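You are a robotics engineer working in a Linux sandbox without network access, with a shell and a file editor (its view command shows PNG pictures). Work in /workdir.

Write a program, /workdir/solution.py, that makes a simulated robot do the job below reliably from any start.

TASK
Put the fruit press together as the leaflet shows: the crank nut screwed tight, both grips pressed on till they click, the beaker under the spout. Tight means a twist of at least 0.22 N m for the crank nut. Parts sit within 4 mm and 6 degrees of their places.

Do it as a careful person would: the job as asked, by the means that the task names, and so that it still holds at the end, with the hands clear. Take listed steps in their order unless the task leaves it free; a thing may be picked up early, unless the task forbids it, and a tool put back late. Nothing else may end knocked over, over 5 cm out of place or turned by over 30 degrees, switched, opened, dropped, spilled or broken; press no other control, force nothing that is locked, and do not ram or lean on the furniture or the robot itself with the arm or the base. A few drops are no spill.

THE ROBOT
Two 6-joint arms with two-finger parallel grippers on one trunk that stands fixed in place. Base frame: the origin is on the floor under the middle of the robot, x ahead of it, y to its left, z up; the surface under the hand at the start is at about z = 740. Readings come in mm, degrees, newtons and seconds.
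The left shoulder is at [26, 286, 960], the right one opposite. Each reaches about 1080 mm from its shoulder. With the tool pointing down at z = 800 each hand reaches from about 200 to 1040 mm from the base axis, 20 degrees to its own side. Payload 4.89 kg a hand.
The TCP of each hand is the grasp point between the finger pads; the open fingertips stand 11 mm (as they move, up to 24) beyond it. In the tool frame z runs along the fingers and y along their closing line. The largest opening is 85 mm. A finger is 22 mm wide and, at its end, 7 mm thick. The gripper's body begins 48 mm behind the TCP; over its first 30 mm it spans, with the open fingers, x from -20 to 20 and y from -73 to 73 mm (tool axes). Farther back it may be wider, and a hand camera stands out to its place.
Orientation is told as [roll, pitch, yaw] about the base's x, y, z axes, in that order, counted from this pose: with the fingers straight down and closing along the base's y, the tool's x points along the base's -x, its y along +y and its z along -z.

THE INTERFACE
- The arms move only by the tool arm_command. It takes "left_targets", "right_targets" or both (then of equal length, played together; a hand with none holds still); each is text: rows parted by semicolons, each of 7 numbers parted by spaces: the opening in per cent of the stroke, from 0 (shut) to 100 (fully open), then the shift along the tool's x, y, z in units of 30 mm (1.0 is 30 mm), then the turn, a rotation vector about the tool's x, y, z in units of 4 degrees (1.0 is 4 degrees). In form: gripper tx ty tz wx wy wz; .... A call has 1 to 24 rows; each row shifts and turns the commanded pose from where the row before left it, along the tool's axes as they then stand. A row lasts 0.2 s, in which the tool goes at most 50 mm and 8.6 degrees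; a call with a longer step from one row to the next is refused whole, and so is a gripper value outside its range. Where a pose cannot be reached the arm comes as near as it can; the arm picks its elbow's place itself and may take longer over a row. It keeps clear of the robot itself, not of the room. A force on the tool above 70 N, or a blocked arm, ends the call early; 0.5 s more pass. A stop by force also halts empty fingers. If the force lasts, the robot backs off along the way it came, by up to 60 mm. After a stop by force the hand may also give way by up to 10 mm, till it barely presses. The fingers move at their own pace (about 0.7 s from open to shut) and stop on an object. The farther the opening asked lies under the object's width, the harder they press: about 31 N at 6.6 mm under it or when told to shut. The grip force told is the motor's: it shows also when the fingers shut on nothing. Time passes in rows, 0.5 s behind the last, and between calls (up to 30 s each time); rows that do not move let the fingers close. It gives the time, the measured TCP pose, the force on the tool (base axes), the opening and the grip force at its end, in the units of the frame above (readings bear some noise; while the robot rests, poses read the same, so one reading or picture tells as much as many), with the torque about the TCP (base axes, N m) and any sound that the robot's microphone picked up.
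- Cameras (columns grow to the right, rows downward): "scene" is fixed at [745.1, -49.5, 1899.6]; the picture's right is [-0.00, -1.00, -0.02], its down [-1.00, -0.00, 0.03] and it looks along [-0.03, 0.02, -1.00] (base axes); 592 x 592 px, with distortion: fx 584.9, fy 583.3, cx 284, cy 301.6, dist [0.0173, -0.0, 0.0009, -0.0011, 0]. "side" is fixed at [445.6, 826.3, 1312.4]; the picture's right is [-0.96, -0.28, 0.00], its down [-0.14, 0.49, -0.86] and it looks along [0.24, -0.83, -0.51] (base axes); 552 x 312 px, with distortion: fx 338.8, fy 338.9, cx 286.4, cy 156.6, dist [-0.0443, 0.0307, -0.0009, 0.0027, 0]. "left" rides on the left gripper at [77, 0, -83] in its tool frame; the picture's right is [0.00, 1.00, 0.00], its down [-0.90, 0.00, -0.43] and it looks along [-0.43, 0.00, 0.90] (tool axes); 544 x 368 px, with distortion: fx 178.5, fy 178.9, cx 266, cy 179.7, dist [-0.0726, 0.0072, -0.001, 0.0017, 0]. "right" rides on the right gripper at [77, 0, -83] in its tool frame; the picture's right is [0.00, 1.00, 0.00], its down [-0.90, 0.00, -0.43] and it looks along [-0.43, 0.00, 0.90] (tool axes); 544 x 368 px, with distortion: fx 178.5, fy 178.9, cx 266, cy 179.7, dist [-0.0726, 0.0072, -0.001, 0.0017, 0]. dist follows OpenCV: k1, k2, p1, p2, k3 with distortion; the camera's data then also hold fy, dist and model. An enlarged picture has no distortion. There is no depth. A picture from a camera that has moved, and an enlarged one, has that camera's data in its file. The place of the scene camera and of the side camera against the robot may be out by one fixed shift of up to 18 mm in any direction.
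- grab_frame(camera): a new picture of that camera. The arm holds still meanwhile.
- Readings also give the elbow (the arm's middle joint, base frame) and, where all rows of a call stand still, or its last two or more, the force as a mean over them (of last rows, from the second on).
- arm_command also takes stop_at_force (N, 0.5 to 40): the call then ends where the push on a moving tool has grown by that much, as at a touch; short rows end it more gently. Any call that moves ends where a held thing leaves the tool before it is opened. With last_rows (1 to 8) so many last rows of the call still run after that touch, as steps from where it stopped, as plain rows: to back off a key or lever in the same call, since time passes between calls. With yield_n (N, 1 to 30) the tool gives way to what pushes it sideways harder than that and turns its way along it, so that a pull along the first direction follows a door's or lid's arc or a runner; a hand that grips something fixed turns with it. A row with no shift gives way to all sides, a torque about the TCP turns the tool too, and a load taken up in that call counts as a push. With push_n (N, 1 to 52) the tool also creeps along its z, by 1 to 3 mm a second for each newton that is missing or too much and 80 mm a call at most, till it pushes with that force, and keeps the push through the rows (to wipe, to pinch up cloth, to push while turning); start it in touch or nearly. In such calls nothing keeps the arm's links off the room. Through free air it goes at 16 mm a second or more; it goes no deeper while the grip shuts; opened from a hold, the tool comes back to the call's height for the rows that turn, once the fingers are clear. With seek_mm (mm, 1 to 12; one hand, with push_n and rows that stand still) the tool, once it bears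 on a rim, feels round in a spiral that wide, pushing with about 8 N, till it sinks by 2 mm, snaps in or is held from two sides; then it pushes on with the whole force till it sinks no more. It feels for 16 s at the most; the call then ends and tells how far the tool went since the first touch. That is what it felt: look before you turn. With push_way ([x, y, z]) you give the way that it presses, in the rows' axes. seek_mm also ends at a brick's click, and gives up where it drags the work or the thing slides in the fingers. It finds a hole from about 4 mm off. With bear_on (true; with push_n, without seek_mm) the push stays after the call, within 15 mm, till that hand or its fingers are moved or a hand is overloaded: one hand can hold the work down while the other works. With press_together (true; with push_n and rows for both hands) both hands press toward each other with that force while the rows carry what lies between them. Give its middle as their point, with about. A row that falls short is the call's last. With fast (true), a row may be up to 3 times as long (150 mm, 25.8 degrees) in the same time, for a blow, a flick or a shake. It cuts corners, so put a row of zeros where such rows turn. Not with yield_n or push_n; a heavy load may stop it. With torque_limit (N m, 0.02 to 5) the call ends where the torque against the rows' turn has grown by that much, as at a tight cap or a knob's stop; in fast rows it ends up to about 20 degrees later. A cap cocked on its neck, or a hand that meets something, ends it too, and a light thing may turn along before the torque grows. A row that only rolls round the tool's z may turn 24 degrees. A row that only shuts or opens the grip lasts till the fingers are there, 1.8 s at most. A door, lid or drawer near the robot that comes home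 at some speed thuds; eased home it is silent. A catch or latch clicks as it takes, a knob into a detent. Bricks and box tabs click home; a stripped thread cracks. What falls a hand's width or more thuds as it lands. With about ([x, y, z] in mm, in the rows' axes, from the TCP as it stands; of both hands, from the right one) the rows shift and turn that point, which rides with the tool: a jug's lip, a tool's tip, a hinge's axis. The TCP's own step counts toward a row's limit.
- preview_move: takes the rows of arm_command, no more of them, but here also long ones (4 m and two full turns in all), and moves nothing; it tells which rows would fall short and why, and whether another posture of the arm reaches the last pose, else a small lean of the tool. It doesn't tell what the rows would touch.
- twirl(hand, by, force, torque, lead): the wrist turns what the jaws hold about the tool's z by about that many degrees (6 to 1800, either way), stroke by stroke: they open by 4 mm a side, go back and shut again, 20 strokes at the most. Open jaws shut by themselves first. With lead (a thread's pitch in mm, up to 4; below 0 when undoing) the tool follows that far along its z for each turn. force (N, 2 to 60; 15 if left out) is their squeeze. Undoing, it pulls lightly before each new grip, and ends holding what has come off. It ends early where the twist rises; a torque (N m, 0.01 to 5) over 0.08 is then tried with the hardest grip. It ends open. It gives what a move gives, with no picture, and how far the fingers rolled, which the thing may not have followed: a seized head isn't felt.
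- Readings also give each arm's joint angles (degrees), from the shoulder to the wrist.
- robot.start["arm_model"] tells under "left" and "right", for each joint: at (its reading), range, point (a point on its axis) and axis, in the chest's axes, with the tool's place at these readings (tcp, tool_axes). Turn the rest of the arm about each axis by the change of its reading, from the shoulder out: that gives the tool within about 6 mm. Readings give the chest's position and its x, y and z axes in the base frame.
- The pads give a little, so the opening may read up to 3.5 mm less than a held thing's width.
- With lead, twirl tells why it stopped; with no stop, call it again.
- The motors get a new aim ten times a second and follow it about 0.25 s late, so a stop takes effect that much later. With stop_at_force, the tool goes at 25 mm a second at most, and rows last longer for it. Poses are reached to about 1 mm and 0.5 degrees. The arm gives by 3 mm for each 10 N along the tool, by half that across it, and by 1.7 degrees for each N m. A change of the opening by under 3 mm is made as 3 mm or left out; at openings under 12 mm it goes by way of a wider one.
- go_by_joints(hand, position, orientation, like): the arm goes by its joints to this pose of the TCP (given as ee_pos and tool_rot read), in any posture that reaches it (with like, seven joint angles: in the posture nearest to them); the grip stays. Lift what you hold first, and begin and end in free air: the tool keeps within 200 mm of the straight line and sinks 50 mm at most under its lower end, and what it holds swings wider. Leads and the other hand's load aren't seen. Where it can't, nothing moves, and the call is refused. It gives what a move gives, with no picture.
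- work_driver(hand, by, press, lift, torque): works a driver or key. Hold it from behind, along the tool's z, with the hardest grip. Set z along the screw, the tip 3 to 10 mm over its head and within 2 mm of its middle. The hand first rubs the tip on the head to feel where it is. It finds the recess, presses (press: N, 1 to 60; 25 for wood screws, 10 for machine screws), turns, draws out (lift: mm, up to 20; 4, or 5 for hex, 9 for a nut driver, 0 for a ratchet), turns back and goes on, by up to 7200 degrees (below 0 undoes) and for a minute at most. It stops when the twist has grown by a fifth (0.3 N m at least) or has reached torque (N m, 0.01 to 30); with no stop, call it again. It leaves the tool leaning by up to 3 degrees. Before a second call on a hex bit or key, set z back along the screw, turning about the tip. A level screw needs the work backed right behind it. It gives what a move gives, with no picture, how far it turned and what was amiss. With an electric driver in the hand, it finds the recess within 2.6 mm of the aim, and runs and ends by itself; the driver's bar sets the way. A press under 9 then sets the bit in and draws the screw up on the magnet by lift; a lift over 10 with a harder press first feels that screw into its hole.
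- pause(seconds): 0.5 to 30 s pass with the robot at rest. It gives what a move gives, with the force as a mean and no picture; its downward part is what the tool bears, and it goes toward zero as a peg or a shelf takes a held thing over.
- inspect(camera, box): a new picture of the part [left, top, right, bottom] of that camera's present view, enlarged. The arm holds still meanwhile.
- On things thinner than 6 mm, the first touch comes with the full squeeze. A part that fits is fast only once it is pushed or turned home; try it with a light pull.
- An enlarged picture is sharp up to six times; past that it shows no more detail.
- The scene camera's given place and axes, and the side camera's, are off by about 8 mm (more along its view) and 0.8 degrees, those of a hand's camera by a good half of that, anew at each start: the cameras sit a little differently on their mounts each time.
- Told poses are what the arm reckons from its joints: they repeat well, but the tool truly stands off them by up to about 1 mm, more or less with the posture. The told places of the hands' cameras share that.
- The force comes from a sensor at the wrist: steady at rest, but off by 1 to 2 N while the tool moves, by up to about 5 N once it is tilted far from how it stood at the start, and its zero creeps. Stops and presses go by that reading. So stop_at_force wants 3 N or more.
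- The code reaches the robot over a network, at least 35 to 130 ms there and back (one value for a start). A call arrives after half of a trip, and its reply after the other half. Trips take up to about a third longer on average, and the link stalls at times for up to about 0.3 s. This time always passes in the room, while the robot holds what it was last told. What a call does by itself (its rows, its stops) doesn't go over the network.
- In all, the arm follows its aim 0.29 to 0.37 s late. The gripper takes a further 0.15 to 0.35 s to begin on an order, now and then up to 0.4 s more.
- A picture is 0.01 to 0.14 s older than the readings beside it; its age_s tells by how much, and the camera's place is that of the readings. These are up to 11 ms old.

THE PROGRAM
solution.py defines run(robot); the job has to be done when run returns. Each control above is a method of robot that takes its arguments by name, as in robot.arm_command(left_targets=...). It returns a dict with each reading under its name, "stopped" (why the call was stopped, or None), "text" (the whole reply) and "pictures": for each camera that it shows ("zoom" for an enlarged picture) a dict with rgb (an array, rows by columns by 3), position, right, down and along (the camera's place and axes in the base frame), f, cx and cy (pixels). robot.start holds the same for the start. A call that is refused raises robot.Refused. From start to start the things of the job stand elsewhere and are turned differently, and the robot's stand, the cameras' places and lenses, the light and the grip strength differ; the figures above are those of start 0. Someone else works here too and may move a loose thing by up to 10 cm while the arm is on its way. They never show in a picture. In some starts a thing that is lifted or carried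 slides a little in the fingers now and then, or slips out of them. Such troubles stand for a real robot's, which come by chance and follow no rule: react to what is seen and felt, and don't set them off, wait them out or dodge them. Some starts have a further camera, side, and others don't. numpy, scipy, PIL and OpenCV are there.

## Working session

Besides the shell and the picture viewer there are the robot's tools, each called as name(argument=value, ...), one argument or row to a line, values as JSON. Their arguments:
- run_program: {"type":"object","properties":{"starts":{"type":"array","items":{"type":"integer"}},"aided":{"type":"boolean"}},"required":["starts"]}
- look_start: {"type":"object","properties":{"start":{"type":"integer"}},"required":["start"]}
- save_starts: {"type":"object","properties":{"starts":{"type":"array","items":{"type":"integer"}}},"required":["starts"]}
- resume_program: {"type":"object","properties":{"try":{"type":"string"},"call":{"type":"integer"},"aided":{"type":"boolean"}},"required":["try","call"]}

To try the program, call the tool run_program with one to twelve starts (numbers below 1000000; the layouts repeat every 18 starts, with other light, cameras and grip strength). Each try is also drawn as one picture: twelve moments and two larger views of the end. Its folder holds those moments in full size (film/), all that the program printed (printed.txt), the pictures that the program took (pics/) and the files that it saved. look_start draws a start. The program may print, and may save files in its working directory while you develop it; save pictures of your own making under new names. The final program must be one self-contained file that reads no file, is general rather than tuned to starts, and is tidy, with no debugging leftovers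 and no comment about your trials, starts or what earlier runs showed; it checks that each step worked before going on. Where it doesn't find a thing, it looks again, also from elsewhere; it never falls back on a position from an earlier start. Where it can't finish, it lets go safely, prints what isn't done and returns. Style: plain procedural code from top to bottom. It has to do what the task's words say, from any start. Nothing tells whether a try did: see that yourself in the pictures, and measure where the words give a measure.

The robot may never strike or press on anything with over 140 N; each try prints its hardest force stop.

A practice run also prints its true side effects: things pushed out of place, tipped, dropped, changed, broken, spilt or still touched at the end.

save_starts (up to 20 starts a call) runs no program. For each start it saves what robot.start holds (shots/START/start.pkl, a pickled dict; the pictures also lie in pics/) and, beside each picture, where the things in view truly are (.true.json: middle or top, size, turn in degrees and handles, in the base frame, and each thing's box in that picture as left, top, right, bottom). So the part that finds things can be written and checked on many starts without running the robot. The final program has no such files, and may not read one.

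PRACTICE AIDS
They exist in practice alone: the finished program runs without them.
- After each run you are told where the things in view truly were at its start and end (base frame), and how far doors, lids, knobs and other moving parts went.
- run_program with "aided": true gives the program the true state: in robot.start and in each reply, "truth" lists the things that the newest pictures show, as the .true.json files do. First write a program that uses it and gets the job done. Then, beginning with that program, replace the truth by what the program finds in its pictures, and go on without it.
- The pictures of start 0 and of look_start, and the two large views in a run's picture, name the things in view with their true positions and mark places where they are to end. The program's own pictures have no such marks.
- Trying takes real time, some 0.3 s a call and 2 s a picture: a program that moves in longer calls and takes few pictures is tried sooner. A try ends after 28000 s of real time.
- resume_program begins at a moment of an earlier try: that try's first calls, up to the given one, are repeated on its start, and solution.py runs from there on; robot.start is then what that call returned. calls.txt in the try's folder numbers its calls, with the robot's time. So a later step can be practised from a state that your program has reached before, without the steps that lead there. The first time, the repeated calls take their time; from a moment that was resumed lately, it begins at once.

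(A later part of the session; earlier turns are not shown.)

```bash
    hand, T = reach_for([shift(top) @ ALL_ROUND @ tip for tip in tips], obstacles())
    state.opening[hand], state.loose = 0.0, state.loose + [seen]
    try:
        travel(hand, shift(0, 0, 30) @ T)
    finally:
        state.loose.pop()
    state.way_out[hand] = state.aim[hand]
    glide(hand, shift(0, 0, 8) @ T)
    if feel(hand, shift(0, 0, -14) @ T, 4, 3.0) == 0:
        raise Setback(f"the fingers miss the {seen.kind}")
    for force in forces:
        bear_down(hand, force)
        log("  pressed", force, round(measured(hand)[2, 3] - T[2, 3], 1), state.reading[hand + "_force"], round(slope(-T[:3, 2])))  #D
        if clicked():
            break
    state.way_out[hand] = None
    glide(hand, shift(0, 0, 45) @ state.aim[hand], step=10.0)
    return clicked()


def clicked():
    return "snap" in state.heard or "click" in state.heard


def click_on(step, seen):
    """Press a grip that stands on its pin till it clicks."""
    return clicked() or press_home(step, seen, (14, 22, 30, 38, 45, 52))


# ---------------------------------------------------------------- the job

TORQUE, THREAD_PITCH, ATTEMPTS = 0.33, 2.0, 14


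def plain_step(name, kind, place, offsets, **options):
    """A step: a part, its place on the press, and the offsets that it comes in by.

    Coming down, it may catch on a rim so far over the last offset; it may be let go slack over that, and is felt for so far beyond."""
    step = Record(name=name, kind=kind, place=place, ways=[[shift(offset) for offset in offsets]], rim=0.0, slack=5.0, beyond=6.0,
                  force=6.0, least_gap=1.5, fasten=None, press_followed=False, left_at=None)
    vars(step).update(options)
    return step


def spindle_step(name, kind, height, **options):
    return plain_step(name, kind, shift(0, 0, height), [(SPINDLE_TOP + 12 - height) * Z, 0 * Z], **{"force": 8.0, **options})


def stave_step(number, socket):
    """A stave goes straight down into its socket; at the end of the arm's reach it starts tilted toward the robot."""
    place = turn(Z, 36 * socket) @ shift(SOCKET_RADIUS, 0, FLOOR + 55) @ turn(Z, 90)
    step = plain_step(f"stave {number}", "stave", place, [124 * Z, 0 * Z], rim=SOCKET_TOP - FLOOR, slack=7.0, beyond=12.0)
    foot = apply(place, -55 * Z)
    step.ways.append([shift(foot + 124 * Z) @ turn(Y, 11) @ shift(-foot), shift(26 * Z), HOME])
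    return step


def leaflet_steps():
    """The leaflet's steps, in their order. The places of the grips are given on the crank nut."""
    steps = [spindle_step("drain disc", "disc", FLOOR), spindle_step("pressing plate", "plate", 86),
             spindle_step("lower block", "block", 112), spindle_step("upper block", "block", 148)]
    steps += [stave_step(number + 1, socket) for number, socket in enumerate((5, 4, 6, 3, 7, 2, 8, 1, 9, 0))]
    steps += [plain_step("hoop", "hoop", shift(0, 0, 160.5), [32 * Z, 7 * Z], rim=9.0, least_gap=-1.0),
              spindle_step("washer", "washer", 184, least_gap=0.3),
              plain_step("crank nut", "crank", shift(0, 0, 194), [31 * Z, 11 * Z], rim=7.0, slack=4.5, fasten=tighten)]
    steps += [plain_step(name, "grip", shift(side * PIN_PLACE, 0, 14), [26 * Z, 1 * Z], rim=11.0, fasten=click_on)
              for name, side in (("first grip", -1), ("second grip", 1))]
    steps += [plain_step("beaker", "beaker", shift(RING_PLACE, 0, 6), [55 * X + 50 * Z, 55 * X + 6.5 * Z, 6.5 * Z, 0 * Z], rim=2.5, slack=2.8, force=4.0)]
    return steps


def deliver(step):
    """Fetch the part of a step and leave it at its place."""
    for hand in HANDS:
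        if state.held[hand] and state.held[hand].setbacks > 2:
            put_down(hand)
    hand = next((hand for hand in HANDS if state.held[hand]), None) or pick(step)
    if not state.held[hand].direct:
        hand = hand_over(hand, step)
    state.heard = ""
    place = set_in(hand, step)
    if step.kind == "crank":
        start_thread(hand)
    step.left_at, step.hand, step.fast = place, hand, step.fasten is None
    let_go(hand)


def inspect_step(step):
    """Look at the part that was left at its place: from where the hands are, and from other sides if it does not seem right."""
    shape, place = SHAPES[step.kind], state.press @ step.left_at
    middle, radius = apply(place, shape.middle), 1.1 * np.linalg.norm(shape.half) + 20
    seen = sight_part(step.kind, place, [view for camera in HANDS for view in anchored(camera, middle, radius)])
    for hand in (step.hand, OTHER[step.hand]):
        if not (seen.home if step.fast else seen.there):
            state.loose.append(Record(kind=step.kind, pose=shift(0, 0, 12) @ place))
            try:
                views = look_around(hand, middle, 250, radius, lean=40, count=4, start=fresh_side())
            finally:
                state.loose.pop()
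            again = sight_part(step.kind, place, views)
            if again.there:
                return again
    return seen


def complete(step):
    """Do what is left of a step, up to seeing its part home and fast."""
    if step.left_at is None:
        deliver(step)
    for _ in range(3):
        seen = inspect_step(step)
        if seen.home and step.fast:
            pose = state.press @ step.left_at
            state.fitted.append(Record(kind=step.kind, pose=frame(pose[:3, 3], Z, seen.pose[:3, 0]) if step.kind == "crank" else pose))
            return
        if not seen.there or step.kind not in ("stave", "hoop", "crank", "grip"):
            break
        if step.fasten:
            step.fast = step.fasten(step, seen)
        else:
            press_home(step, seen)
    if not (seen.there and step.fasten):
        state.loose.append(Record(kind=step.kind, pose=seen.pose, setbacks=-3, score=0.0))
        state.lost_at[step.kind], step.left_at = seen.pose[:3, 3], None
    raise Setback(f"the {step.kind} is not home")


def recover():
    """After a setback, find out what the hands still hold and bring them back into free air."""
    for hand in HANDS:
        held = state.held[hand]
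        if held:
            set_jaws(hand, 0)
            held.setbacks += 1 if holds_well(hand) else 3
            if width(hand) < 3:
                state.held[hand], state.lost_at[held.kind] = None, state.aim[hand][:3, 3]
        if state.way_out[hand] is not None:
            glide(hand, state.way_out[hand], step=12.0)
            state.way_out[hand] = None


def persist(action, arguments):
    """Try an action with one argument after another till it works. Returns whether it did."""
    for number, argument in enumerate(arguments):
        try:
            if number:
                recover()
            action(argument)
            return True
        except Setback as trouble:
            log("SETBACK", trouble)  #D
            state.trouble = trouble
    return False


def stand_clear(hand):
    if state.held[hand]:
        put_down(hand)
    if state.way_out[hand] is not None:
        recover()
    park(hand)


def wake(robot):
    state.robot, state.reading, state.heard = robot, robot.start, ""
    state.aim = {hand: measured(hand) for hand in HANDS}
    state.opening = {hand: 85.0 for hand in HANDS}
    state.held, state.way_out = dict.fromkeys(HANDS), dict.fromkeys(HANDS)
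    state.lenses = robot.start["pictures"]
    state.trim = {camera: np.eye(4) for camera in robot.start["pictures"]}
    state.mount = {hand: inv(measured(hand)) @ told_pose(robot.start["pictures"][hand]) for hand in HANDS}
    state.loose, state.fitted, state.lost_at, state.missed = [], [], {}, set()
    state.furniture = [box(shift(700, 0, TABLE_TOP), [500, 700, 270])]
    state.random = np.random.default_rng(0)


def run(robot):
    wake(robot)
    left = leaflet_steps()
    if resumed(robot, left) or persist(survey, ("scene", "left", "right", "scene")):  #D
    #F if persist(survey, ("scene", "left", "right", "scene")):
        while left:
            step = left[0]
            if skipped(20 - len(left)): left.pop(0); continue  #D
            if 20 - len(left) >= STOP: break  #D
            dump(20 - len(left))  #D
            if step.kind == "grip":
                crank = next(part for part in state.fitted if part.kind == "crank")
                step.place = inv(state.press) @ crank.pose @ step.place
            if not persist(complete, [step] * ATTEMPTS):
                break
            left.pop(0)
    if left:
        print(f"Not done: {', '.join(step.name for step in left)}. Stopped because {state.trouble}.")
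    for hand in sorted(HANDS, key=lambda hand: state.held[hand] is None):
        persist(stand_clear, [hand] * 3)
E
python - <<'E'
exec(open('/workdir/dev/ed.py').read())
sub('/workdir/dev/head.py','''def dump(number):
''','''def dump(number):
    state.number = number
''')
sub('/workdir/dev/head.py','def resumed(robot):','def resumed(robot, left):')
sub('/workdir/dev/head.py','log("resumed", f); return True','log("resumed", f); del left[:state.number]; return True')
sub('/workdir/dev/head.py','if k not in ("robot", "reading")}','if k not in ("robot", "reading", "trouble")}')
sub('/workdir/dev/build.py',"    out+=(","    if final: s=s.replace('#F ','')\n    out+=(")
sub('/workdir/dev/off.py','''    leaflet = box(state.board @ shift(177, 100, 0) @ turn(Y, 30) @ shift(40, 0, 170), [40, 260, 175])
    state.furniture = moved(PRESS.solids, state.press) + moved(BOARD.solids, state.board) + [leaflet, box(state.board @ shift(440, 0, 200), [100, 700, 260])]
''','''    furnish()
''')
sub('/workdir/dev/off.py','def log(*a)','state.random=np.random.default_rng(0); state.missed=set()\ndef log(*a)')
E
cat > dev/t5.py <<'E'
exec(open('/workdir/dev/off.py').read())
class Stop(Exception): pass
def travel(hand,T): raise Stop
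def log(*a): out.append(' '.join(map(str,a)))
for i in map(int,sys.argv[1:]):
    scene(i); out=[]; t=time.time()
    for st in leaflet_steps():
        if st.kind=='grip': st.place=inv(state.press)@[p for p in state.fitted if p.kind=='crank'][0].pose@turn(Z,20*i)@st.place
        c=[p for p in state.loose if p.kind==st.kind]; w=choose(st,c)
        if w is None:
            p=max(c,key=urgency); out.append(st.kind[:2]+'!'+str((middle_of(p)-state.press[:3,3]).round().astype(int).tolist())+str(len(c)))
            if st.kind=='stave':
                try: shove(p); out.append('NOSHOVE')
                except Stop: p.pose=shove_plans(p)[0].motion@p.pose; w=choose(st,[p])
        if w: p=w.part; out.append(f"{st.kind[:2].replace('st','')}{w.hand[0]}{'' if w.direct else '+'}{'c' if st.kind=='stave' and w.grasp.size==32 else ''}{w.cost+5*urgency(p):.0f}")
        else: out.append('FAIL')
        state.loose=[q for q in state.loose if q is not p]; state.fitted.append(Record(kind=st.kind,pose=state.press@st.place))
    print(i,f'{time.time()-t:.0f}s',*out,flush=True)
E
export OMP_NUM_THREADS=1; (python dev/t5.py 0 9 16 12 2 4 6 8 10 > tmp/o1 2>&1 &  python dev/t5.py 1 3 5 7 11 13 14 15 17 > tmp/o2 2>&1; wait); cat tmp/o1 tmp/o2
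```

```text
Still running in the background as job /tmp/bash_jobs.1000/b13629b93c8d (pid 5076).
```

```bash
cd /workdir; ls /tmp/bash_jobs.1000/b13629b93c8d; cat /tmp/bash_jobs.1000/b13629b93c8d/rc; ps aux | grep t5 | head; wc tmp/o1 tmp/o2; tail -n 60 tmp/o1; tail -n 60 tmp/o2
```

```text
pid
rc
stderr
stdout
waiter
0
agent     5724  0.0  0.0   4320  2640 ?        S    07:06   0:00 grep t5
   9  234 1071 tmp/o1
   9  198  875 tmp/o2
  18  432 1946 total
0 87s dir4 plr4 blr4 blr2 l4 l+7 l5 l+8 l+9 l+10 l+10 l+9 l+9 st![-152, 267, 6]1 shove left [651.04 313.86 779.26] [  -7.18 -168.96    0.  ] 0 90 8.8 l+9 hol2 war2 crr2 grr4 grr6 bel3
9 58s dir4 plr3 blr5 blr2 l+9 l+10 l5 l+9 l+9 r+8 l+8 l+10 l+8 st![-238, 402, -1]1 NOSHOVE FAIL hol2 war2 crr2 grr3 grr4 bel3
16 45s dir4 plr4 blr5 blr2 l2 l2 l2 l2 l+8 l+8 l+9 l+c12 l+12 l+c18 hol2 war2 crr2 grr6 grr6 bel3
12 82s dir4 plr4 blr5 blr2 l2 l3 l2 r+8 r+8 l+11 l+10 l+9 l+13 st![-152, 338, 5]1 shove left [394.18 302.56 778.65] [ 3.16 63.24  0.  ] 0 -90 11.2 l+9 hol2 war2 crr2 grr3 grr5 bel3
2 44s dir4 plr4 blr5 blr2 l3 l3 l4 l+8 l+8 l+8 l+9 l+10 l+9 l+11 hol2 war2 crr2 grr5 grr9 bel3
4 50s dir4 plr4 blr5 blr5 l4 l3 l2 l2 l+8 l+8 l+8 l+9 l+8 l+10 hol2 war5 crl4 grr4 grr4 bel3
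6 65s dir4 plr4 blr5 blr5 l2 l2 l2 l+8 l+8 l+8 l+9 l+11 l+11 l+14 hol2 war5 crl8 grr4 grr7 bel3
8 77s dir4 plr4 blr5 blr5 l2 l2 l2 l+8 l+9 l+13 l+12 l+c12 l+17 l+26 hol2 war5 crl10 grr3 grr4 bel3
10 71s dir4 plr3 blr5 blr2 l2 l2 l+8 l+10 l+9 l+8 l+9 r+9 l+12 l+16 hol2 war4 crr2 grr4 grr7 bel3
1 44s dir4 plr4 blr5 blr2 l6 l2 l3 l+9 l+9 l+8 l+9 r+11 r+11 l+17 hol2 war2 crr2 grr4 grr4 bel3
3 64s dir4 plr4 blr5 blr2 l2 l2 l2 l+9 l+8 l+8 l+11 l+c15 l+8 l+19 hol2 war4 crr2 grr4 grr4 bel3
5 49s dir4 plr4 blr5 blr2 l2 l2 l+8 l+7 l+8 l+9 l+11 r+10 l+10 l+10 hol2 war4 crr2 grr4 grr5 bel3
7 67s dir4 plr4 blr5 blr5 l2 l2 l2 l2 l+8 r+9 r+9 l+9 l+12 l+c20 hol2 war5 crl9 grr4 grr4 bel3
11 69s dir4 plr4 blr5 blr2 l3 l+9 l+10 l+8 l+9 l+8 r+8 l+7 l+8 l+11 hol2 war5 crr2 grr4 grr4 bel3
13 52s dir4 plr3 blr5 blr2 l+9 l3 l2 l+8 r+8 l+8 l+8 l+9 l+11 l+c16 hol2 war2 crr2 grr4 grr4 bel3
14 127s dir4 plr4 blr5 blr2 l2 r+8 l+9 l+10 l+9 l+11 r+12 l+16 l+9 l+17 hol2 war5 crr2 grr9 grl18 bel3
15 47s dir4 plr4 blr5 blr2 l2 l2 l2 l+8 l+9 l+8 l+8 l+8 l+9 l+13 hol2 war6 crr2 grr4 grr4 bel3
17 43s dir4 plr4 blr5 blr2 l10 l2 l2 l2 l+8 r+9 l+8 l+8 l+9 l+21 hol2 war4 crr2 grr4 grr5 bel3
```

```bash
cd /workdir; wc src/*.py; cat dev/t5.py; cat dev/off.py; cat dev/head.py; cat dev/build.py
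```

```text
   110    426   3240 src/10_math.py
   105    765   5070 src/20_arm.py
   172    935   7215 src/30_motion.py
    92    519   4145 src/40_camera.py
    79    591   4924 src/45_calibrate.py
    69    471   3619 src/50_edges.py
   161   1263   9332 src/55_fit.py
    67    654   4602 src/60_shapes.py
   254   1875  14845 src/65_search.py
   264   2087  14711 src/70_grasps.py
   181   1344  10000 src/75_track.py
   238   1482  11952 src/80_hands.py
   243   1311  10943 src/85_job.py
  2035  13723 104598 total
exec(open('/workdir/dev/off.py').read())
class Stop(Exception): pass
def travel(hand,T): raise Stop
def log(*a): out.append(' '.join(map(str,a)))
for i in map(int,sys.argv[1:]):
    scene(i); out=[]; t=time.time()
    for st in leaflet_steps():
        if st.kind=='grip': st.place=inv(state.press)@[p for p in state.fitted if p.kind=='crank'][0].pose@turn(Z,20*i)@st.place
        c=[p for p in state.loose if p.kind==st.kind]; w=choose(st,c)
        if w is None:
            p=max(c,key=urgency); out.append(st.kind[:2]+'!'+str((middle_of(p)-state.press[:3,3]).round().astype(int).tolist())+str(len(c)))
            if st.kind=='stave':
                try: shove(p); out.append('NOSHOVE')
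                except Stop: p.pose=shove_plans(p)[0].motion@p.pose; w=choose(st,[p])
        if w: p=w.part; out.append(f"{st.kind[:2].replace('st','')}{w.hand[0]}{'' if w.direct else '+'}{'c' if st.kind=='stave' and w.grasp.size==32 else ''}{w.cost+5*urgency(p):.0f}")
        else: out.append('FAIL')
        state.loose=[q for q in state.loose if q is not p]; state.fitted.append(Record(kind=st.kind,pose=state.press@st.place))
    print(i,f'{time.time()-t:.0f}s',*out,flush=True)
import glob,pickle,sys,time,json,re
for _f in sorted(glob.glob('/workdir/src/[1-8]*.py')): exec(compile(open(_f).read(),_f,'exec'))
np.set_printoptions(precision=2,suppress=True,linewidth=200)
state.trim={c:np.eye(4) for c in('left','right','scene','side')}
state.random=np.random.default_rng(0); state.missed=set()
def log(*a): pass
def brief(p): return ''
def show(*a): pass
def scene(i):
    state.press,state.board,state.loose=pickle.load(open(f'/workdir/tmp/pb{i}.pkl','rb')); state.fitted=[]; state.held=dict.fromkeys(HANDS); state.opening={h:40. for h in HANDS}
    for p in state.loose: p.setbacks=0
    state.reading={h+'_joint angles':np.insert(PARKED,2,0) for h in HANDS}|{h+'_opening':40 for h in HANDS}
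    furnish()
def unpack(d):
    d=dict(d); d['rgb']=cv2.imdecode(d.pop('png'),1); d.setdefault('scale',d['f']/(d['told'][2,3]-770)); return seat(Record(**d))
def load(f): return [unpack(d) for d in pickle.load(open(f,'rb'))]
def truth(i):
    names={}
    for f in sorted(glob.glob(f'/workdir/shots/{i%18}/pics/*.true.json')):
        for t in json.load(open(f))['things']: names[(t['name'],tuple(t['centre']))]=t
    return list(names.values())
def sheet(ims,out,cols=3,scale=1):
    ims=[cv2.resize(i,None,fx=scale,fy=scale,interpolation=cv2.INTER_AREA if scale<1 else cv2.INTER_CUBIC) for i in ims]
    H=max(i.shape[0] for i in ims);W=max(i.shape[1] for i in ims); rows=(len(ims)+cols-1)//cols
    M=np.zeros((rows*H,cols*W,3),np.uint8)
    for k,i in enumerate(ims): M[k//cols*H:k//cols*H+i.shape[0],k%cols*W:k%cols*W+i.shape[1]]=i
    cv2.imwrite(out,M[:,:,::-1])
def old(f):
    z=pickle.load(open(f,'rb'))
    return seat(Record(camera=z['cam'],told=told_pose(z),f=z['f'],centre=np.array([z['cx'],z['cy']]),rgb=np.ascontiguousarray(z['rgb']),body=np.zeros((0,4))))
def dataset(d):
    V={k:load(f'{d}/{k}.pkl') for k in('scene','cal_left','cal_right','sur_left','sur_right')}
    for c in state.trim: state.trim[c]=np.eye(4)
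    vs=sum(V.values(),[])
    for v in vs: seat(v)
    calibrate(vs); return V
def edge_img(v):
    im=(study(v).rgb*0.8).astype(np.uint8); im[v.masked]//=2; im[v.masked,2]+=60; im[v.cells]=(0,255,255); return im
def overlay(v,items,scale=2,solids=(),crop=None):
    im=cv2.resize(v.rgb,None,fx=scale,fy=scale,interpolation=cv2.INTER_CUBIC); study(v)
    for sh,T,*rest in items:
        o=visible(sh,T,v,solids)
        if not len(o): continue
        off=misfits(v,T,o,2.5)[1]
        for p,e in zip(project(v,apply(T,o[:,:3])),off):
            cv2.circle(im,tuple(np.rint((p*scale+scale/2-.5)*16).astype(int)),16,(0,255,255) if abs(e)<1.2 else (255,0,255),-1,cv2.LINE_AA,4)
        if rest: cv2.putText(im,str(rest[0]),tuple((project(v,T[:3,3])*scale).astype(int)),0,.5,(255,255,255),1,cv2.LINE_AA)
    if crop is not None:
        P,r=crop; c=project(v,np.array(P,float))*scale; r=r/pixel_size(v,np.array(P,float))*scale
        im=cv2.warpAffine(im,np.array([[200/r,0,200-c[0]*200/r],[0,200/r,200-c[1]*200/r]]),(400,400))
    return im
def tri(*obs):
    eyes=np.array([v.eye for v,u in obs]); d=np.array([rays(v,u) for v,u in obs]); p=meeting_points(eyes,d,np.zeros(len(obs),int))[0]
    return p, np.round([np.linalg.norm(np.cross(p-e,unit(x))) for e,x in zip(eyes,d)],1)
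def onplane(v,u,p0,n):
    d=rays(v,u); return v.eye+d*((np.array(p0)-v.eye)@n)/(d@np.array(n))
def fitdims(make,x0,views,its=(4,3,2,1.5,1,1,1),names=None):
    x=np.array(x0,float)
    for reach in its:
        sh,T=make(x); seen=visible(sh,T,[study(v) for v in views],()); o0=placed_outline(T,sh.outline); Js=[]
        os_=[]
        for k in range(len(x)):
            s2,T2=make(x+1e-4*np.eye(len(x))[k]); os_.append(placed_outline(T2,s2.outline))
        N=np.eye(len(x))*.05; b=np.zeros(len(x))
        for v,rows in zip(views,seen):
            if not len(rows): continue
            size=pixel_size(v,T[:3,3]); n,off=misfits(v,o0[rows],max(1.5*reach/size,1.5)); f=np.isfinite(off); rows=rows[f]; n=n[f]; off=off[f]
            J=np.stack([((project(v,o[rows,:3])-project(v,o0[rows,:3]))*n).sum(1)/1e-4 if len(o)==len(o0) else 0*off for o in os_],1)
            w=1/(1+(off/max(.6*reach/size,.6))**2)**2; N+=J.T@(J*w[:,None]); b+=J.T@(off*w)
        x+=np.linalg.solve(N,b)
    return x
def dsdir(i): return f'/workdir/runs/00{6 if i<12 else 7}_start{i}'
def cached(i):
    import os
    f=f'/workdir/tmp/trim{i}.pkl'
    if not os.path.exists(f):
        V=dataset(dsdir(i)); pickle.dump(state.trim,open(f,'wb')); return V
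    state.trim=pickle.load(open(f,'rb'))
    return {k:load(f'{dsdir(i)}/{k}.pkl') for k in('scene','cal_left','cal_right','sur_left','sur_right')}
NAMES={'drain disc':'disc','pressing plate':'plate','packing block':'block','thrust washer':'washer','oak stave':'stave','iron hoop':'hoop'}
def compare(parts,tr):
    tr=[t for t in tr if t['name'] in NAMES]; out=[]; used=set(); errs=[]
    for p in parts:
        c=apply(p.pose,SHAPES[p.kind].middle); m=[(np.linalg.norm(c-t['centre']),k) for k,t in enumerate(tr) if NAMES[t['name']]==p.kind]
        if m:
            d,k=min(m); out.append(f"{p.kind[:2]}{p.score*100:.0f}"+('' if d<3.5 else f'!{d:.0f}@{c.round()}'))
            if d<6: used.add(k); errs.append(np.r_[c-tr[k]['centre'],c[1]])
        else: out.append(f"{p.kind[:2]}{p.score*100:.0f}({slope(p.pose[:3,2]):.0f})")
    e=np.array(errs); mid=state.press[1,3]
    return str(e[e[:,3]>mid,:3].mean(0).round(1))+str(e[e[:,3]<mid,:3].mean(0).round(1))+' '.join(o for o in out if '!' in o or int(o[2:4])<50)+''.join(f" MISS {t['name']}{t['centre']}t{t['tilt']}" for k,t in enumerate(tr) if k not in used)
def plan(centre,r=130,px=380,mark=None,parts=None):
    g=np.stack(np.meshgrid(np.linspace(r,-r,px),np.linspace(r,-r,px),indexing='ij'),-1)+centre[:2]; im=np.zeros((px,px,3),np.uint8)
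    im[:]=np.where(ground(np.dstack([g,0*g[...,0]]))[...,None]>state.board[2,3]-1,200,150)
    def draw(solids,col):
        for s in sorted(solids,key=lambda s:s.pose[2,3]):
            if s.half[:2].max()>200: continue
            if s.bore is None: P=np.array(list(itertools.product(*[(-h,h) for h in s.half])))
            else: P=np.array([[s.half[0]*np.cos(a),s.half[0]*np.sin(a),z] for a in np.linspace(0,6.28,40) for z in(-s.half[2],s.half[2])])
            u=((centre[:2]+r-apply(s.pose,P)[:,:2])*px/2/r)[:,::-1]; h=cv2.convexHull(np.int32(u*8))
            if not s.bore or s.bore<30: cv2.fillConvexPoly(im,h,col,cv2.LINE_AA,3)
            cv2.polylines(im,[h],True,(0,0,0),1,cv2.LINE_AA,3)
    draw(state.furniture,(120,60,60))
    for p in sorted(parts or state.loose,key=lambda p:p.pose[2,3]): draw(solids_of([p]),(60,160,255) if p is mark else (200,150,80))
    return im
def restore(f):
    vars(state).update(pickle.load(open(f,'rb'))); put_arms(**{h:joints_for(h,state.aim[h]) for h in HANDS})
def put_arms(**q):
    state.reading=getattr(state,'reading',{})|{h+'_joint angles':np.insert(v,2,0) for h,v in q.items()}|{h+'_opening':state.opening[h] for h in q}

import pickle, time, os, glob
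np.set_printoptions(precision=1, suppress=True, linewidth=200)
def log(*a):
    t = state.reading["time"] if hasattr(state, "reading") else 0
    with open("log.txt", "a") as f: print(f"{t:.0f}#{getattr(state,'calls',0)}", *a, file=f)
def brief(parts): return " ".join(f"{p.kind[:2]}{100*p.score:.0f}" for p in parts)
def show(name, views, items, solids=()):
    ims = []
    for v in views:
        im = v.rgb.copy(); study(v); im[v.masked] = im[v.masked] * 0.8 + [0, 0, 40]
        for sh, T in items:
            o = visible(sh, T, v, solids)
            if not len(o): continue
            for p, e in zip(project(v, apply(T, o[:, :3])), misfits(v, T, o, 2.5)[1]):
                cv2.circle(im, tuple(np.rint(p * 16).astype(int)), 20, (0, 255, 255) if abs(e) < 1.5 else (255, 0, 255), -1, cv2.LINE_AA, 4)
        ims.append(cv2.resize(im, (544, 368)))
    if ims: cv2.imwrite(f"v{state.calls:04d}_{name}.jpg", np.hstack(ims)[:, :, ::-1])
def dump(number):
    state.number = number
    log("STEP", number, "cpu", round(time.process_time()))
    pickle.dump({k: v for k, v in vars(state).items() if k not in ("robot", "reading", "trouble")} | {"time": state.reading["time"]}, open(f"state{number:02d}.pkl", "wb"))
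def resumed(robot, left):
    if not RESUME: return False
    for f in sorted(glob.glob(RESUME)):
        d = pickle.load(open(f, "rb"))
        if abs(d["time"] - robot.start["time"]) < 3 and all(np.linalg.norm(d["aim"][h][:3, 3] - robot.start[h + "_ee_pos"]) < 3 for h in HANDS):
            vars(state).update(d); state.robot, state.reading = robot, robot.start; log("resumed", f); del left[:state.number]; return True
    raise SystemExit("no state")
def skipped(number):
    return SKIP and 4 <= number <= 14 and any(abs(state.press[0, 3] - x) < 10 for x in SKIP)
import glob,sys,re
args=dict(a.split('=') for a in sys.argv[1:] if '=' in a)
final='final' in sys.argv
out=''
for f in sorted(glob.glob('/workdir/src/*.py')):
    s=open(f).read()
    if final: s=''.join(l for l in s.splitlines(True) if not l.rstrip().endswith('#D'))
    if final: s=s.replace('#F ','')
    out+=('\n\n' if out else '')+s.strip('\n')+'\n'
    if f.endswith('10_math.py') and not final: out+=open('/workdir/dev/head.py').read()+f"SKIP=[{args.get('skip','')}]\nSTOP={args.get('stop',99)}\nRESUME={args.get('resume','')!r}\n"
if not final: out+='''
_run = run
def run(robot):
    try: _run(robot)
    except Exception:
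        import traceback; log("CRASH", traceback.format_exc()); print("CRASH")
    log("END cpu", round(time.process_time()))
'''
compile(out,'s','exec'); open('/workdir/solution.py','w').write(out); print(len(out.splitlines()),'lines')
```

```bash
cd /workdir; cat src/10_math.py src/20_arm.py src/30_motion.py src/40_camera.py
```

```text
import itertools
from types import SimpleNamespace as Record

import cv2
import numpy as np
from scipy import ndimage, sparse
from scipy.spatial import cKDTree
from scipy.spatial.transform import Rotation

# Lengths are in mm, angles in degrees, poses are 4 x 4 matrices in the base frame.
HANDS = ("left", "right")
OTHER = {"left": "right", "right": "left"}
X, Y, Z = np.eye(3)
POINTING_DOWN = np.diag([-1.0, 1.0, -1.0, 1.0])

state = Record()


# ---------------------------------------------------------------- geometry

def unit(v):
    return v / np.maximum(np.linalg.norm(v, axis=-1, keepdims=True), 1e-9)


def shift(*v):
    T = np.eye(4)
    T[:3, 3] = v if len(v) == 3 else v[0]
    return T


def turn(axis, angle=1.0):
    T = np.eye(4)
    T[:3, :3] = Rotation.from_rotvec(np.asarray(axis, float) * angle, degrees=True).as_matrix()
    return T


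def frame(origin, z, x=X):
    """The pose at origin with its z axis along z and its x axis as near to x as can be."""
    z = unit(np.asarray(z, float))
    y = unit(np.cross(z, x + np.array([1e-6, 2e-6, 3e-6])))
    T = np.zeros(z.shape[:-1] + (4, 4))
    T[..., :3, :], T[..., 3, 3] = np.stack(np.broadcast_arrays(np.cross(y, z), y, z, origin), -1), 1
    return T


def inv(T):
    return np.linalg.inv(T)


def apply(T, points):
    """Points as placed by a pose, or by each of several poses."""
    return points @ T[..., :3, :3].swapaxes(-1, -2) + (T[:3, 3] if T.ndim == 2 else T[:, None, :3, 3])


def twist(v):
    """A small motion as a pose: three shifts and a rotation vector."""
    return shift(v[:3]) @ turn(v[3:])


def untwist(T):
    return np.r_[T[:3, 3], Rotation.from_matrix(T[:3, :3]).as_rotvec(degrees=True)]


def apart(A, B):
    """Distance and angle between two poses."""
    v = untwist(inv(A) @ B)
    return np.linalg.norm(v[:3]), np.linalg.norm(v[3:])


def slope(axis):
    """Angle between an axis and straight up."""
    return np.degrees(np.arccos(np.clip(axis[2], -1, 1)))


def heading(v):
    return np.degrees(np.arctan2(v[1], v[0]))


def box(T, half):
    return Record(pose=T, back=inv(T), half=np.asarray(half, float), bore=None, reach=np.linalg.norm(half))


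def tube(T, radius, low, high, bore=0.0):
    T = T @ shift(0, 0, (low + high) / 2)
    half = np.array([radius, radius, (high - low) / 2])
    return Record(pose=T, back=inv(T), half=half, bore=bore, reach=np.hypot(radius, half[2]))


def moved(solids, T):
    return [Record(**{**vars(s), "pose": T @ s.pose, "back": s.back @ inv(T)}) for s in solids]


def distance(solids, points):
    """Signed distance from each point to the nearest of the solids."""
    best = np.full(points.shape[:-1], 1e3)
    for s in solids:
        p = apply(s.back, points)
        if s.bore is None:
            d = np.abs(p) - s.half
        else:
            r = np.hypot(p[..., 0], p[..., 1])
            side = np.maximum(r - s.half[0], s.bore - r) if s.bore else r - s.half[0]
            d = np.stack([side, np.abs(p[..., 2]) - s.half[2]], -1)
        best = np.minimum(best, np.sqrt((np.maximum(d, 0) ** 2).sum(-1)) + np.minimum(d.max(-1), 0))
    return best


def near(solids, point, radius):
    return [s for s in solids if np.linalg.norm(s.pose[:3, 3] - point) < radius + s.reach]


# ---------------------------------------------------------------- the robot's body

MIRROR = {"right": np.diag([1.0, 1, 1, 1]), "left": np.diag([1.0, -1, 1, 1])}
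ARM_FOOT = np.array([60.0, -420.0, 960.0])
JOINT_LOW = np.array([-110, -60, 14, -40, 14, -168.0])
JOINT_HIGH = np.array([110, 100, 157, 225, 166, 168.0])
JOINT_COST = np.array([1.5, 1.5, 1.0, 0.8, 0.8, 0.5])
PARKED = np.array([-48.0, -5.0, 100.0, 95.0, 90.0, -48.0])
TRUNK = [box(shift(0, 0, 760), [155, 570, 45]), tube(shift(-60, 0, 0), 45, 800, 1700)]
TABLE_TOP = 740.0


def arm_points(hand, q):
    """Tool pose and the corners of the arm's links at the joint angles q."""
    s, c = np.sin(np.radians(q)), np.cos(np.radians(q))
    ahead, across = np.array([c[0], s[0], 0]), np.array([-s[0], c[0], 0])
    fore, pitch = np.radians(q[1] + q[2]), np.radians(q[1] + q[2] - q[3])
    shoulder = ARM_FOOT + 138 * across
    elbow = shoulder + 425 * (s[1] * ahead + c[1] * Z)
    inner_elbow = elbow - 131 * across
    wrist = inner_elbow + 392 * (np.sin(fore) * ahead + np.cos(fore) * Z)
    out, down = np.cos(pitch) * ahead - np.sin(pitch) * Z, -np.sin(pitch) * ahead - np.cos(pitch) * Z
    knuckle = wrist + 127 * across
    centre = knuckle + 100 * out
    z = s[4] * down + c[4] * across
    T = frame(centre + 242 * z, z, -c[5] * out - s[5] * np.cross(z, out))
    corners = np.array([shoulder, elbow, inner_elbow, wrist, knuckle, centre])
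    return MIRROR[hand] @ T @ MIRROR[hand], apply(MIRROR[hand], corners)


def joints_for(hand, T):
    """Joint angles of the elbow-up posture at a tool pose, or None if it is out of easy reach."""
    T = MIRROR[hand] @ T @ MIRROR[hand]
    x, z = T[:3, 0], T[:3, 2]
    centre = T[:3, 3] - 242 * z - ARM_FOOT
    span = np.hypot(centre[0], centre[1])
    if span < 200:
        return None
    pan = np.arctan2(centre[1], centre[0]) - np.arcsin(134 / span)
    ahead, across = np.array([np.cos(pan), np.sin(pan), 0]), np.array([-np.sin(pan), np.cos(pan), 0])
    pitch = np.arctan2(-z @ ahead, -z[2])
    out = np.cos(pitch) * ahead - np.sin(pitch) * Z
    r, h = centre @ ahead - 100 * np.cos(pitch), centre[2] + 100 * np.sin(pitch)
    bend = np.arccos(np.clip((r * r + h * h - 425**2 - 392**2) / (2 * 425 * 392), -1, 1))
    lift = np.arctan2(r, h) - np.arctan2(392 * np.sin(bend), 425 + 392 * np.cos(bend))
    roll = np.arctan2(-x @ np.cross(z, out), -x @ out)
    q = np.degrees([pan, lift, bend, lift + bend - pitch, np.arccos(np.clip(z @ across, -1, 1)), roll])
    return q if np.all(q > JOINT_LOW) and np.all(q < JOINT_HIGH) else None


def finger_tip(opening):
    """How far the fingertips stand beyond the TCP."""
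    return 24.2 - 13.2 * (max(opening - 6, 0) / 79) ** 2.2


def balls_along(a, b, radius, count):
    return np.c_[np.linspace(a, b, count), np.full(count, float(radius))]


def finger_balls(opening):
    """Both finger ends as small balls (x, y, z, radius) in the tool frame."""
    tip, gap = finger_tip(opening), opening / 2
    rows = [balls_along([-8, gap + 3.6, tip - back], [8, gap + 3.6, tip - back], 3.6, 5) for back in (3.2, 8)]
    rows += [balls_along([-10.5, gap + out, tip - 0.5], [10.5, gap + out, tip - 0.5], 0.5, 4) for out in (0.5, 6.5)]
    rows += [balls_along([-5, gap + 6.3, tip - back], [5, gap + 6.3, tip - back], 6.3, 3) for back in range(12, 37, 6)]
    one = np.vstack(rows)
    return np.vstack([one, one * [1, -1, 1, 1]])


def hand_balls(opening):
    """The gripper behind its finger ends, and the camera, as balls in the tool frame."""
    tip, gap = finger_tip(opening), opening / 2
    rows = [balls_along([x, gap + 9, tip - 43], [1.3 * x, 14, -66], 8, 5) for x in (-9, 9)]
    rows += [balls_along([x, gap + 23, tip - 50], [x, 60, -62 - 0.3 * opening], 10, 5) for x in (-5, 5)]
    rows += [balls_along([0, 10, -68], [0, 50, -80], 20, 3), balls_along([48, 8, -93], [48, 8, -108], 16, 2)]
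    one = np.vstack(rows)
    return np.vstack([one, one * [1, -1, 1, 1], balls_along([0, 0, -108], [0, 0, -250], 43, 6), [66, 0, -88, 12]])


def placed_balls(T, balls):
    return np.c_[apply(T, balls[:, :3]), balls[:, 3]]


def link_balls(hand, q):
    """Upper arm (8 balls), forearm (10) and wrist as balls in the base frame."""
    shoulder, elbow, inner_elbow, wrist, knuckle, centre = arm_points(hand, q)[1]
    return np.vstack([balls_along(shoulder, elbow, 62, 8), balls_along(inner_elbow, wrist, 50, 10),
                      balls_along(wrist, knuckle, 50, 3), balls_along(knuckle, centre, 52, 3)])


def body_balls(hand, q, opening):
    T = arm_points(hand, q)[0]
    return np.vstack([link_balls(hand, q), placed_balls(T, np.vstack([hand_balls(opening), finger_balls(opening)]))])


def gap_between(a, b):
    return (np.linalg.norm(a[:, None, :3] - b[None, :, :3], axis=2) - a[:, None, 3] - b[None, :, 3]).min()


def gap_to(solids, balls):
    """Smallest gap between the balls and the solids."""
    middle = balls[:, :3].mean(0)
    solids = near(solids, middle, np.linalg.norm(balls[:, :3] - middle, axis=1).max() + 80)
    return (distance(solids, balls[:, :3]) - balls[:, 3]).min()

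# ---------------------------------------------------------------- moving

class Setback(Exception):
    """A step did not work out and may be tried afresh."""


def ask(name, **arguments):
    state.calls = getattr(state, "calls", 0) + 1  #D
    try:
        reply = getattr(state.robot, name)(**arguments)
    except state.robot.Refused as refusal:
        raise Setback(f"a call was refused ({refusal})")
    extra = [l for l in reply.get("text", "").split("\n") if l and not l.startswith(("left", "right", "chest", "time")) and "as much as was asked" not in l]  #D
    if extra and name != "inspect": log("    reply", name, extra, [k for k in reply if not k.startswith(("left", "right", "chest", "time"))])  #D
    if "left_ee_pos" in reply:
        state.reading = reply
    state.heard += str(reply.get("heard", ""))
    return reply


def measured(hand):
    T = shift(state.reading[hand + "_ee_pos"])
    T[:3, :3] = Rotation.from_euler("xyz", state.reading[hand + "_tool_rot"], degrees=True).as_matrix()
    return T @ POINTING_DOWN


def joints(hand):
    return np.delete(state.reading[hand + "_joint angles"], 2)


def width(hand):
    return state.reading[hand + "_opening"]


def play(hand, poses, **options):
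    """Send the tool through the poses, one row each. Returns why it stopped early, or None."""
    for first in range(0, len(poses), 24):
        rows = []
        for T in poses[first:first + 24]:
            step = untwist(inv(state.aim[hand]) @ T)
            rows.append(" ".join(f"{v:.4f}" for v in [state.opening[hand] / 0.85, *step[:3] / 30, *step[3:] / 4]))
            state.aim[hand] = T
        stopped = ask("arm_command", **{hand + "_targets": "; ".join(rows)}, **options)["stopped"]
        miss = untwist(inv(state.aim[hand]) @ measured(hand))
        off = np.linalg.norm(miss[:3]) > 2.5 or np.linalg.norm(miss[3:]) > 1.2
        state.aim[hand] = state.aim[hand] @ twist(miss * (1.0 if stopped or off or "push_n" in options else 0.25))
        if stopped and "left the tool" in stopped:
            raise Setback("a part slipped out of the fingers")
        if stopped:
            return stopped
    return None


def line(A, B, step=30.0, angle=7.0):
    """Poses along the straight way from A to B."""
    v = untwist(inv(A) @ B)
    count = int(max(1, np.ceil(np.linalg.norm(v[:3]) / step), np.ceil(np.linalg.norm(v[3:]) / angle)))
    return [A @ twist(v * (i + 1) / count) for i in range(count)]


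def glide(hand, T, step=30.0, **options):
    return play(hand, line(state.aim[hand], T, step), **options)


def set_jaws(hand, opening):
    state.opening[hand] = float(np.clip(opening, 0, 85))
    play(hand, [state.aim[hand]])


def obstacles(*skip):
    return state.furniture + solids_of(part for part in state.loose + state.fitted if not any(part is other for other in skip))


def arm_and_load(hand, q, opening):
    balls, held = body_balls(hand, q, opening), state.held[hand]
    if held is None:
        return balls
    return np.vstack([balls, placed_balls(arm_points(hand, q)[0] @ held.pose, SHAPES[held.kind].balls)])


def fellow(hand):
    """The other arm as balls: where it is if it has to stay there, else where it parks."""
    other = OTHER[hand]
    return arm_and_load(other, joints(other) if state.held[other] else PARKED, state.opening[other])


def own_gap(balls):
    """Smallest gap between the balls of an arm and the trunk, or between its hand and its upper arm."""
    return min(gap_to(TRUNK, balls[4:]) - 15, gap_between(balls[24:], balls[:15]) + 8)


def room(hand, q, solids, other):
    """Smallest gap round the arm and its load at the joint angles q."""
    balls = arm_and_load(hand, q, state.opening[hand])
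    return min(gap_to(solids, balls[8:]), own_gap(balls), (balls[:, 2] - balls[:, 3]).min() - TABLE_TOP, gap_between(balls, other) - 5)


def swing(hand, qa, qb):
    """Joint angles on the direct way from qa to qb, close enough together for one row each."""
    for count in itertools.count(1):
        way = np.linspace(qa, qb, count + 1)
        poses = [arm_points(hand, q)[0] for q in way]
        steps = np.array([apart(A, B) for A, B in zip(poses, poses[1:])])
        if np.all(steps.max(0) <= (44, 8)):
            return list(way[1:])


def route(hand, goal, tight=False):
    """Joint angles of a clear way to the goal, or None. Unless it is tight, it keeps above anything that may stand on the bench."""
    solids, margin = obstacles() + ([] if tight else [box(shift(700, 0, TABLE_TOP), [520, 900, 112])]), 5.0 if tight else 18.0
    start, other = joints(hand), arm_and_load(OTHER[hand], joints(OTHER[hand]), width(OTHER[hand]))
    ends = [(q, arm_points(hand, q)[0], room(hand, q, solids, other)) for q in (start, goal)]

    def leg(qa, qb):
        way = swing(hand, qa, qb)
        for q in np.linspace(qa, qb, 2 * len(way) + 1)[1:]:
            T = arm_points(hand, q)[0]
            allowed = min(gap - 1 + 0.15 * np.linalg.norm(T[:3, 3] - end[:3, 3]) for _, end, gap in ends)
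            if room(hand, q, solids, other) < min(margin, allowed):
                return None
        return way

    def raised(q, height):
        T = arm_points(hand, q)[0]
        lifted = joints_for(hand, shift(0, 0, max(0.0, height - T[2, 3])) @ T)
        return q if lifted is None else lifted

    home = np.r_[(start[0] + goal[0]) / 2, PARKED[1:5], (start[5] + goal[5]) / 2]
    options = [[]] + [[raised(start, h), raised(goal, h)] for h in (900, 1000, 1100)]
    detours = np.clip(home + state.random.uniform(-1, 1, (25 * tight, 6)) * [50, 25, 30, 45, 45, 60], JOINT_LOW, JOINT_HIGH)
    options += [[raised(start, 1080), via, raised(goal, 1080)] for via in (home, PARKED)] + [[via] for via in detours]
    for stops in options:
        way, stops = [], [start] + stops + [goal]
        for qa, qb in zip(stops, stops[1:]):
            part = leg(qa, qb) if np.abs(qa - qb).max() > 1e-6 else []
            if part is None:
                break
            way += part
        else:
            return way
    return None


def travel(hand, T, make_way=True):
    """Bring the tool to a pose through free air; the other arm, if empty, makes way if it has to."""
    goal, other = joints_for(hand, T), OTHER[hand]
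    if goal is None:
        raise Setback("a pose is out of reach")
    blocked = gap_between(arm_and_load(hand, goal, 85), body_balls(other, joints(other), width(other))) < 25
    movable = make_way and not state.held[other] and np.abs(joints(other) - PARKED).max() > 3
    way = None if blocked and movable else route(hand, goal)
    if way is None and movable:
        park(other)
        way = route(hand, goal)
    way = route(hand, goal, tight=True) if way is None else way
    if way is None:
        raise Setback("there is no clear way")
    stopped = play(hand, [arm_points(hand, q)[0] for q in way[:-1]] + [T])
    if not stopped and apart(state.aim[hand], T)[0] > 1.5:
        stopped = glide(hand, T)
    if stopped or apart(measured(hand), T)[0] > 4:
        raise Setback(f"the {hand} arm did not arrive ({stopped})")


def park(hand):
    travel(hand, arm_points(hand, PARKED)[0], make_way=False)


def effort(hand, q):
    return np.abs((q - joints(hand)) * JOINT_COST).max()


# ---------------------------------------------------------------- cameras

def told_pose(picture):
    T = shift(picture["position"])
    axes = np.stack([picture["right"], picture["down"], picture["along"]], 1)
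    T[:3, :3] = Rotation.from_matrix(axes).as_matrix()
    return T


def project(view, points):
    p = apply(view.back, points)
    return view.centre + view.f * p[..., :2] / np.maximum(p[..., 2:], 1.0)


def rays(view, pixels):
    p = (np.asarray(pixels, float) - view.centre) / view.f
    return np.concatenate([p, np.ones_like(p[..., :1])], -1) @ view.pose[:3, :3].T


def at_height(view, pixels, z):
    d = rays(view, pixels)
    return view.eye + d * ((z - view.eye[2]) / d[..., 2])[..., None]


def seat(view):
    """Set a view's pose from its told pose and what is known of the camera's true mounting."""
    view.pose = view.told @ state.trim[view.camera]
    view.back, view.eye = inv(view.pose), view.pose[:3, 3]
    return view


def snap(camera, point, radius):
    """An enlarged picture round a point, reaching about radius above and below it."""
    lens = state.lenses[camera]
    told = told_pose(lens) if camera not in HANDS else state.aim[camera] @ state.mount[camera]
    p = apply(inv(told @ state.trim[camera]), np.asarray(point, float))
    size = np.array(lens["rgb"].shape[1::-1], float)
    half = size / size[1] * max(radius / p[2], size[1] / 12 / lens["f"])
    corners = p[:2] / p[2] + half * [[-1, -1], [1, -1], [-1, 1], [1, 1]]
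    k1, k2 = lens.get("dist", (0, 0))[:2]
    square = (corners**2).sum(1, keepdims=True)
    corners = np.clip([lens["cx"], lens["cy"]] + lens["f"] * corners * (1 + k1 * square + k2 * square**2), 0, size)
    area = corners[[0, 2], 0].max(), corners[:2, 1].max(), corners[[1, 3], 0].min(), corners[2:, 1].min()
    if min(area[2] - area[0], area[3] - area[1]) < 20:
        raise Setback("a place is outside the camera's view")
    picture = ask("inspect", camera=camera, box=[int(round(v)) for v in area])["pictures"]["zoom"]
    view = Record(camera=camera, told=told_pose(picture), f=picture["f"], rgb=np.ascontiguousarray(picture["rgb"]),
                  centre=np.array([picture["cx"], picture["cy"]]), scale=picture["f"] / np.linalg.norm(p),
                  body=np.vstack([body_balls(hand, joints(hand), width(hand)) for hand in HANDS]))
    return seat(view)


def viewpoint(hand, point, direction, reach, rolls=range(-150, 181, 30), margin=25.0):
    """The easiest clear tool pose from which the hand's camera looks at a point along a direction."""
    options = []
    for roll, aside in itertools.product(rolls, (13, 3, 23)):
        T = frame(point - unit(direction) * reach, direction, -X) @ turn(Z, roll) @ turn(Y, aside) @ shift(-state.mount[hand][:3, 3])
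        q = joints_for(hand, T)
        if q is not None:
            options.append((effort(hand, q) + 0.3 * abs(roll) + 2 * abs(aside - 13), T, q))
    solids, other = obstacles(), fellow(hand)
    for _, T, q in sorted(options, key=lambda option: option[0]):
        if room(hand, q, solids, other) > margin:
            return T
    return None


def downward(lean, azimuth):
    """A direction that leans from straight down toward an azimuth."""
    return apply(turn(Z, azimuth) @ turn(Y, -lean), -Z)


def look(hand, point, direction, reach, radius, **options):
    """Go and take one enlarged picture. Returns a list of that view, empty if it can't be had."""
    T = viewpoint(hand, np.asarray(point, float), direction, reach, **options)
    if T is None:
        return []
    travel(hand, T)
    return [snap(hand, point, radius)]


def look_around(hand, point, reach, radius, lean=19.0, count=3, start=0.0):
    """Views of a point from several sides, as far as the arm can get there."""
    views = []
    for azimuth in start + np.arange(count) * 360 / count:
        for tilt, swerve, scale in ((1, 0, 1), (1, 30, 0.85), (1, -30, 0.85), (0.5, 0, 0.85), (0.5, 0, 1.3), (0.1, 0, 0.85)):
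            found = look(hand, point, downward(lean * tilt, azimuth + swerve), reach * scale, radius)
            views += found
            if found:
                break
    return views
```

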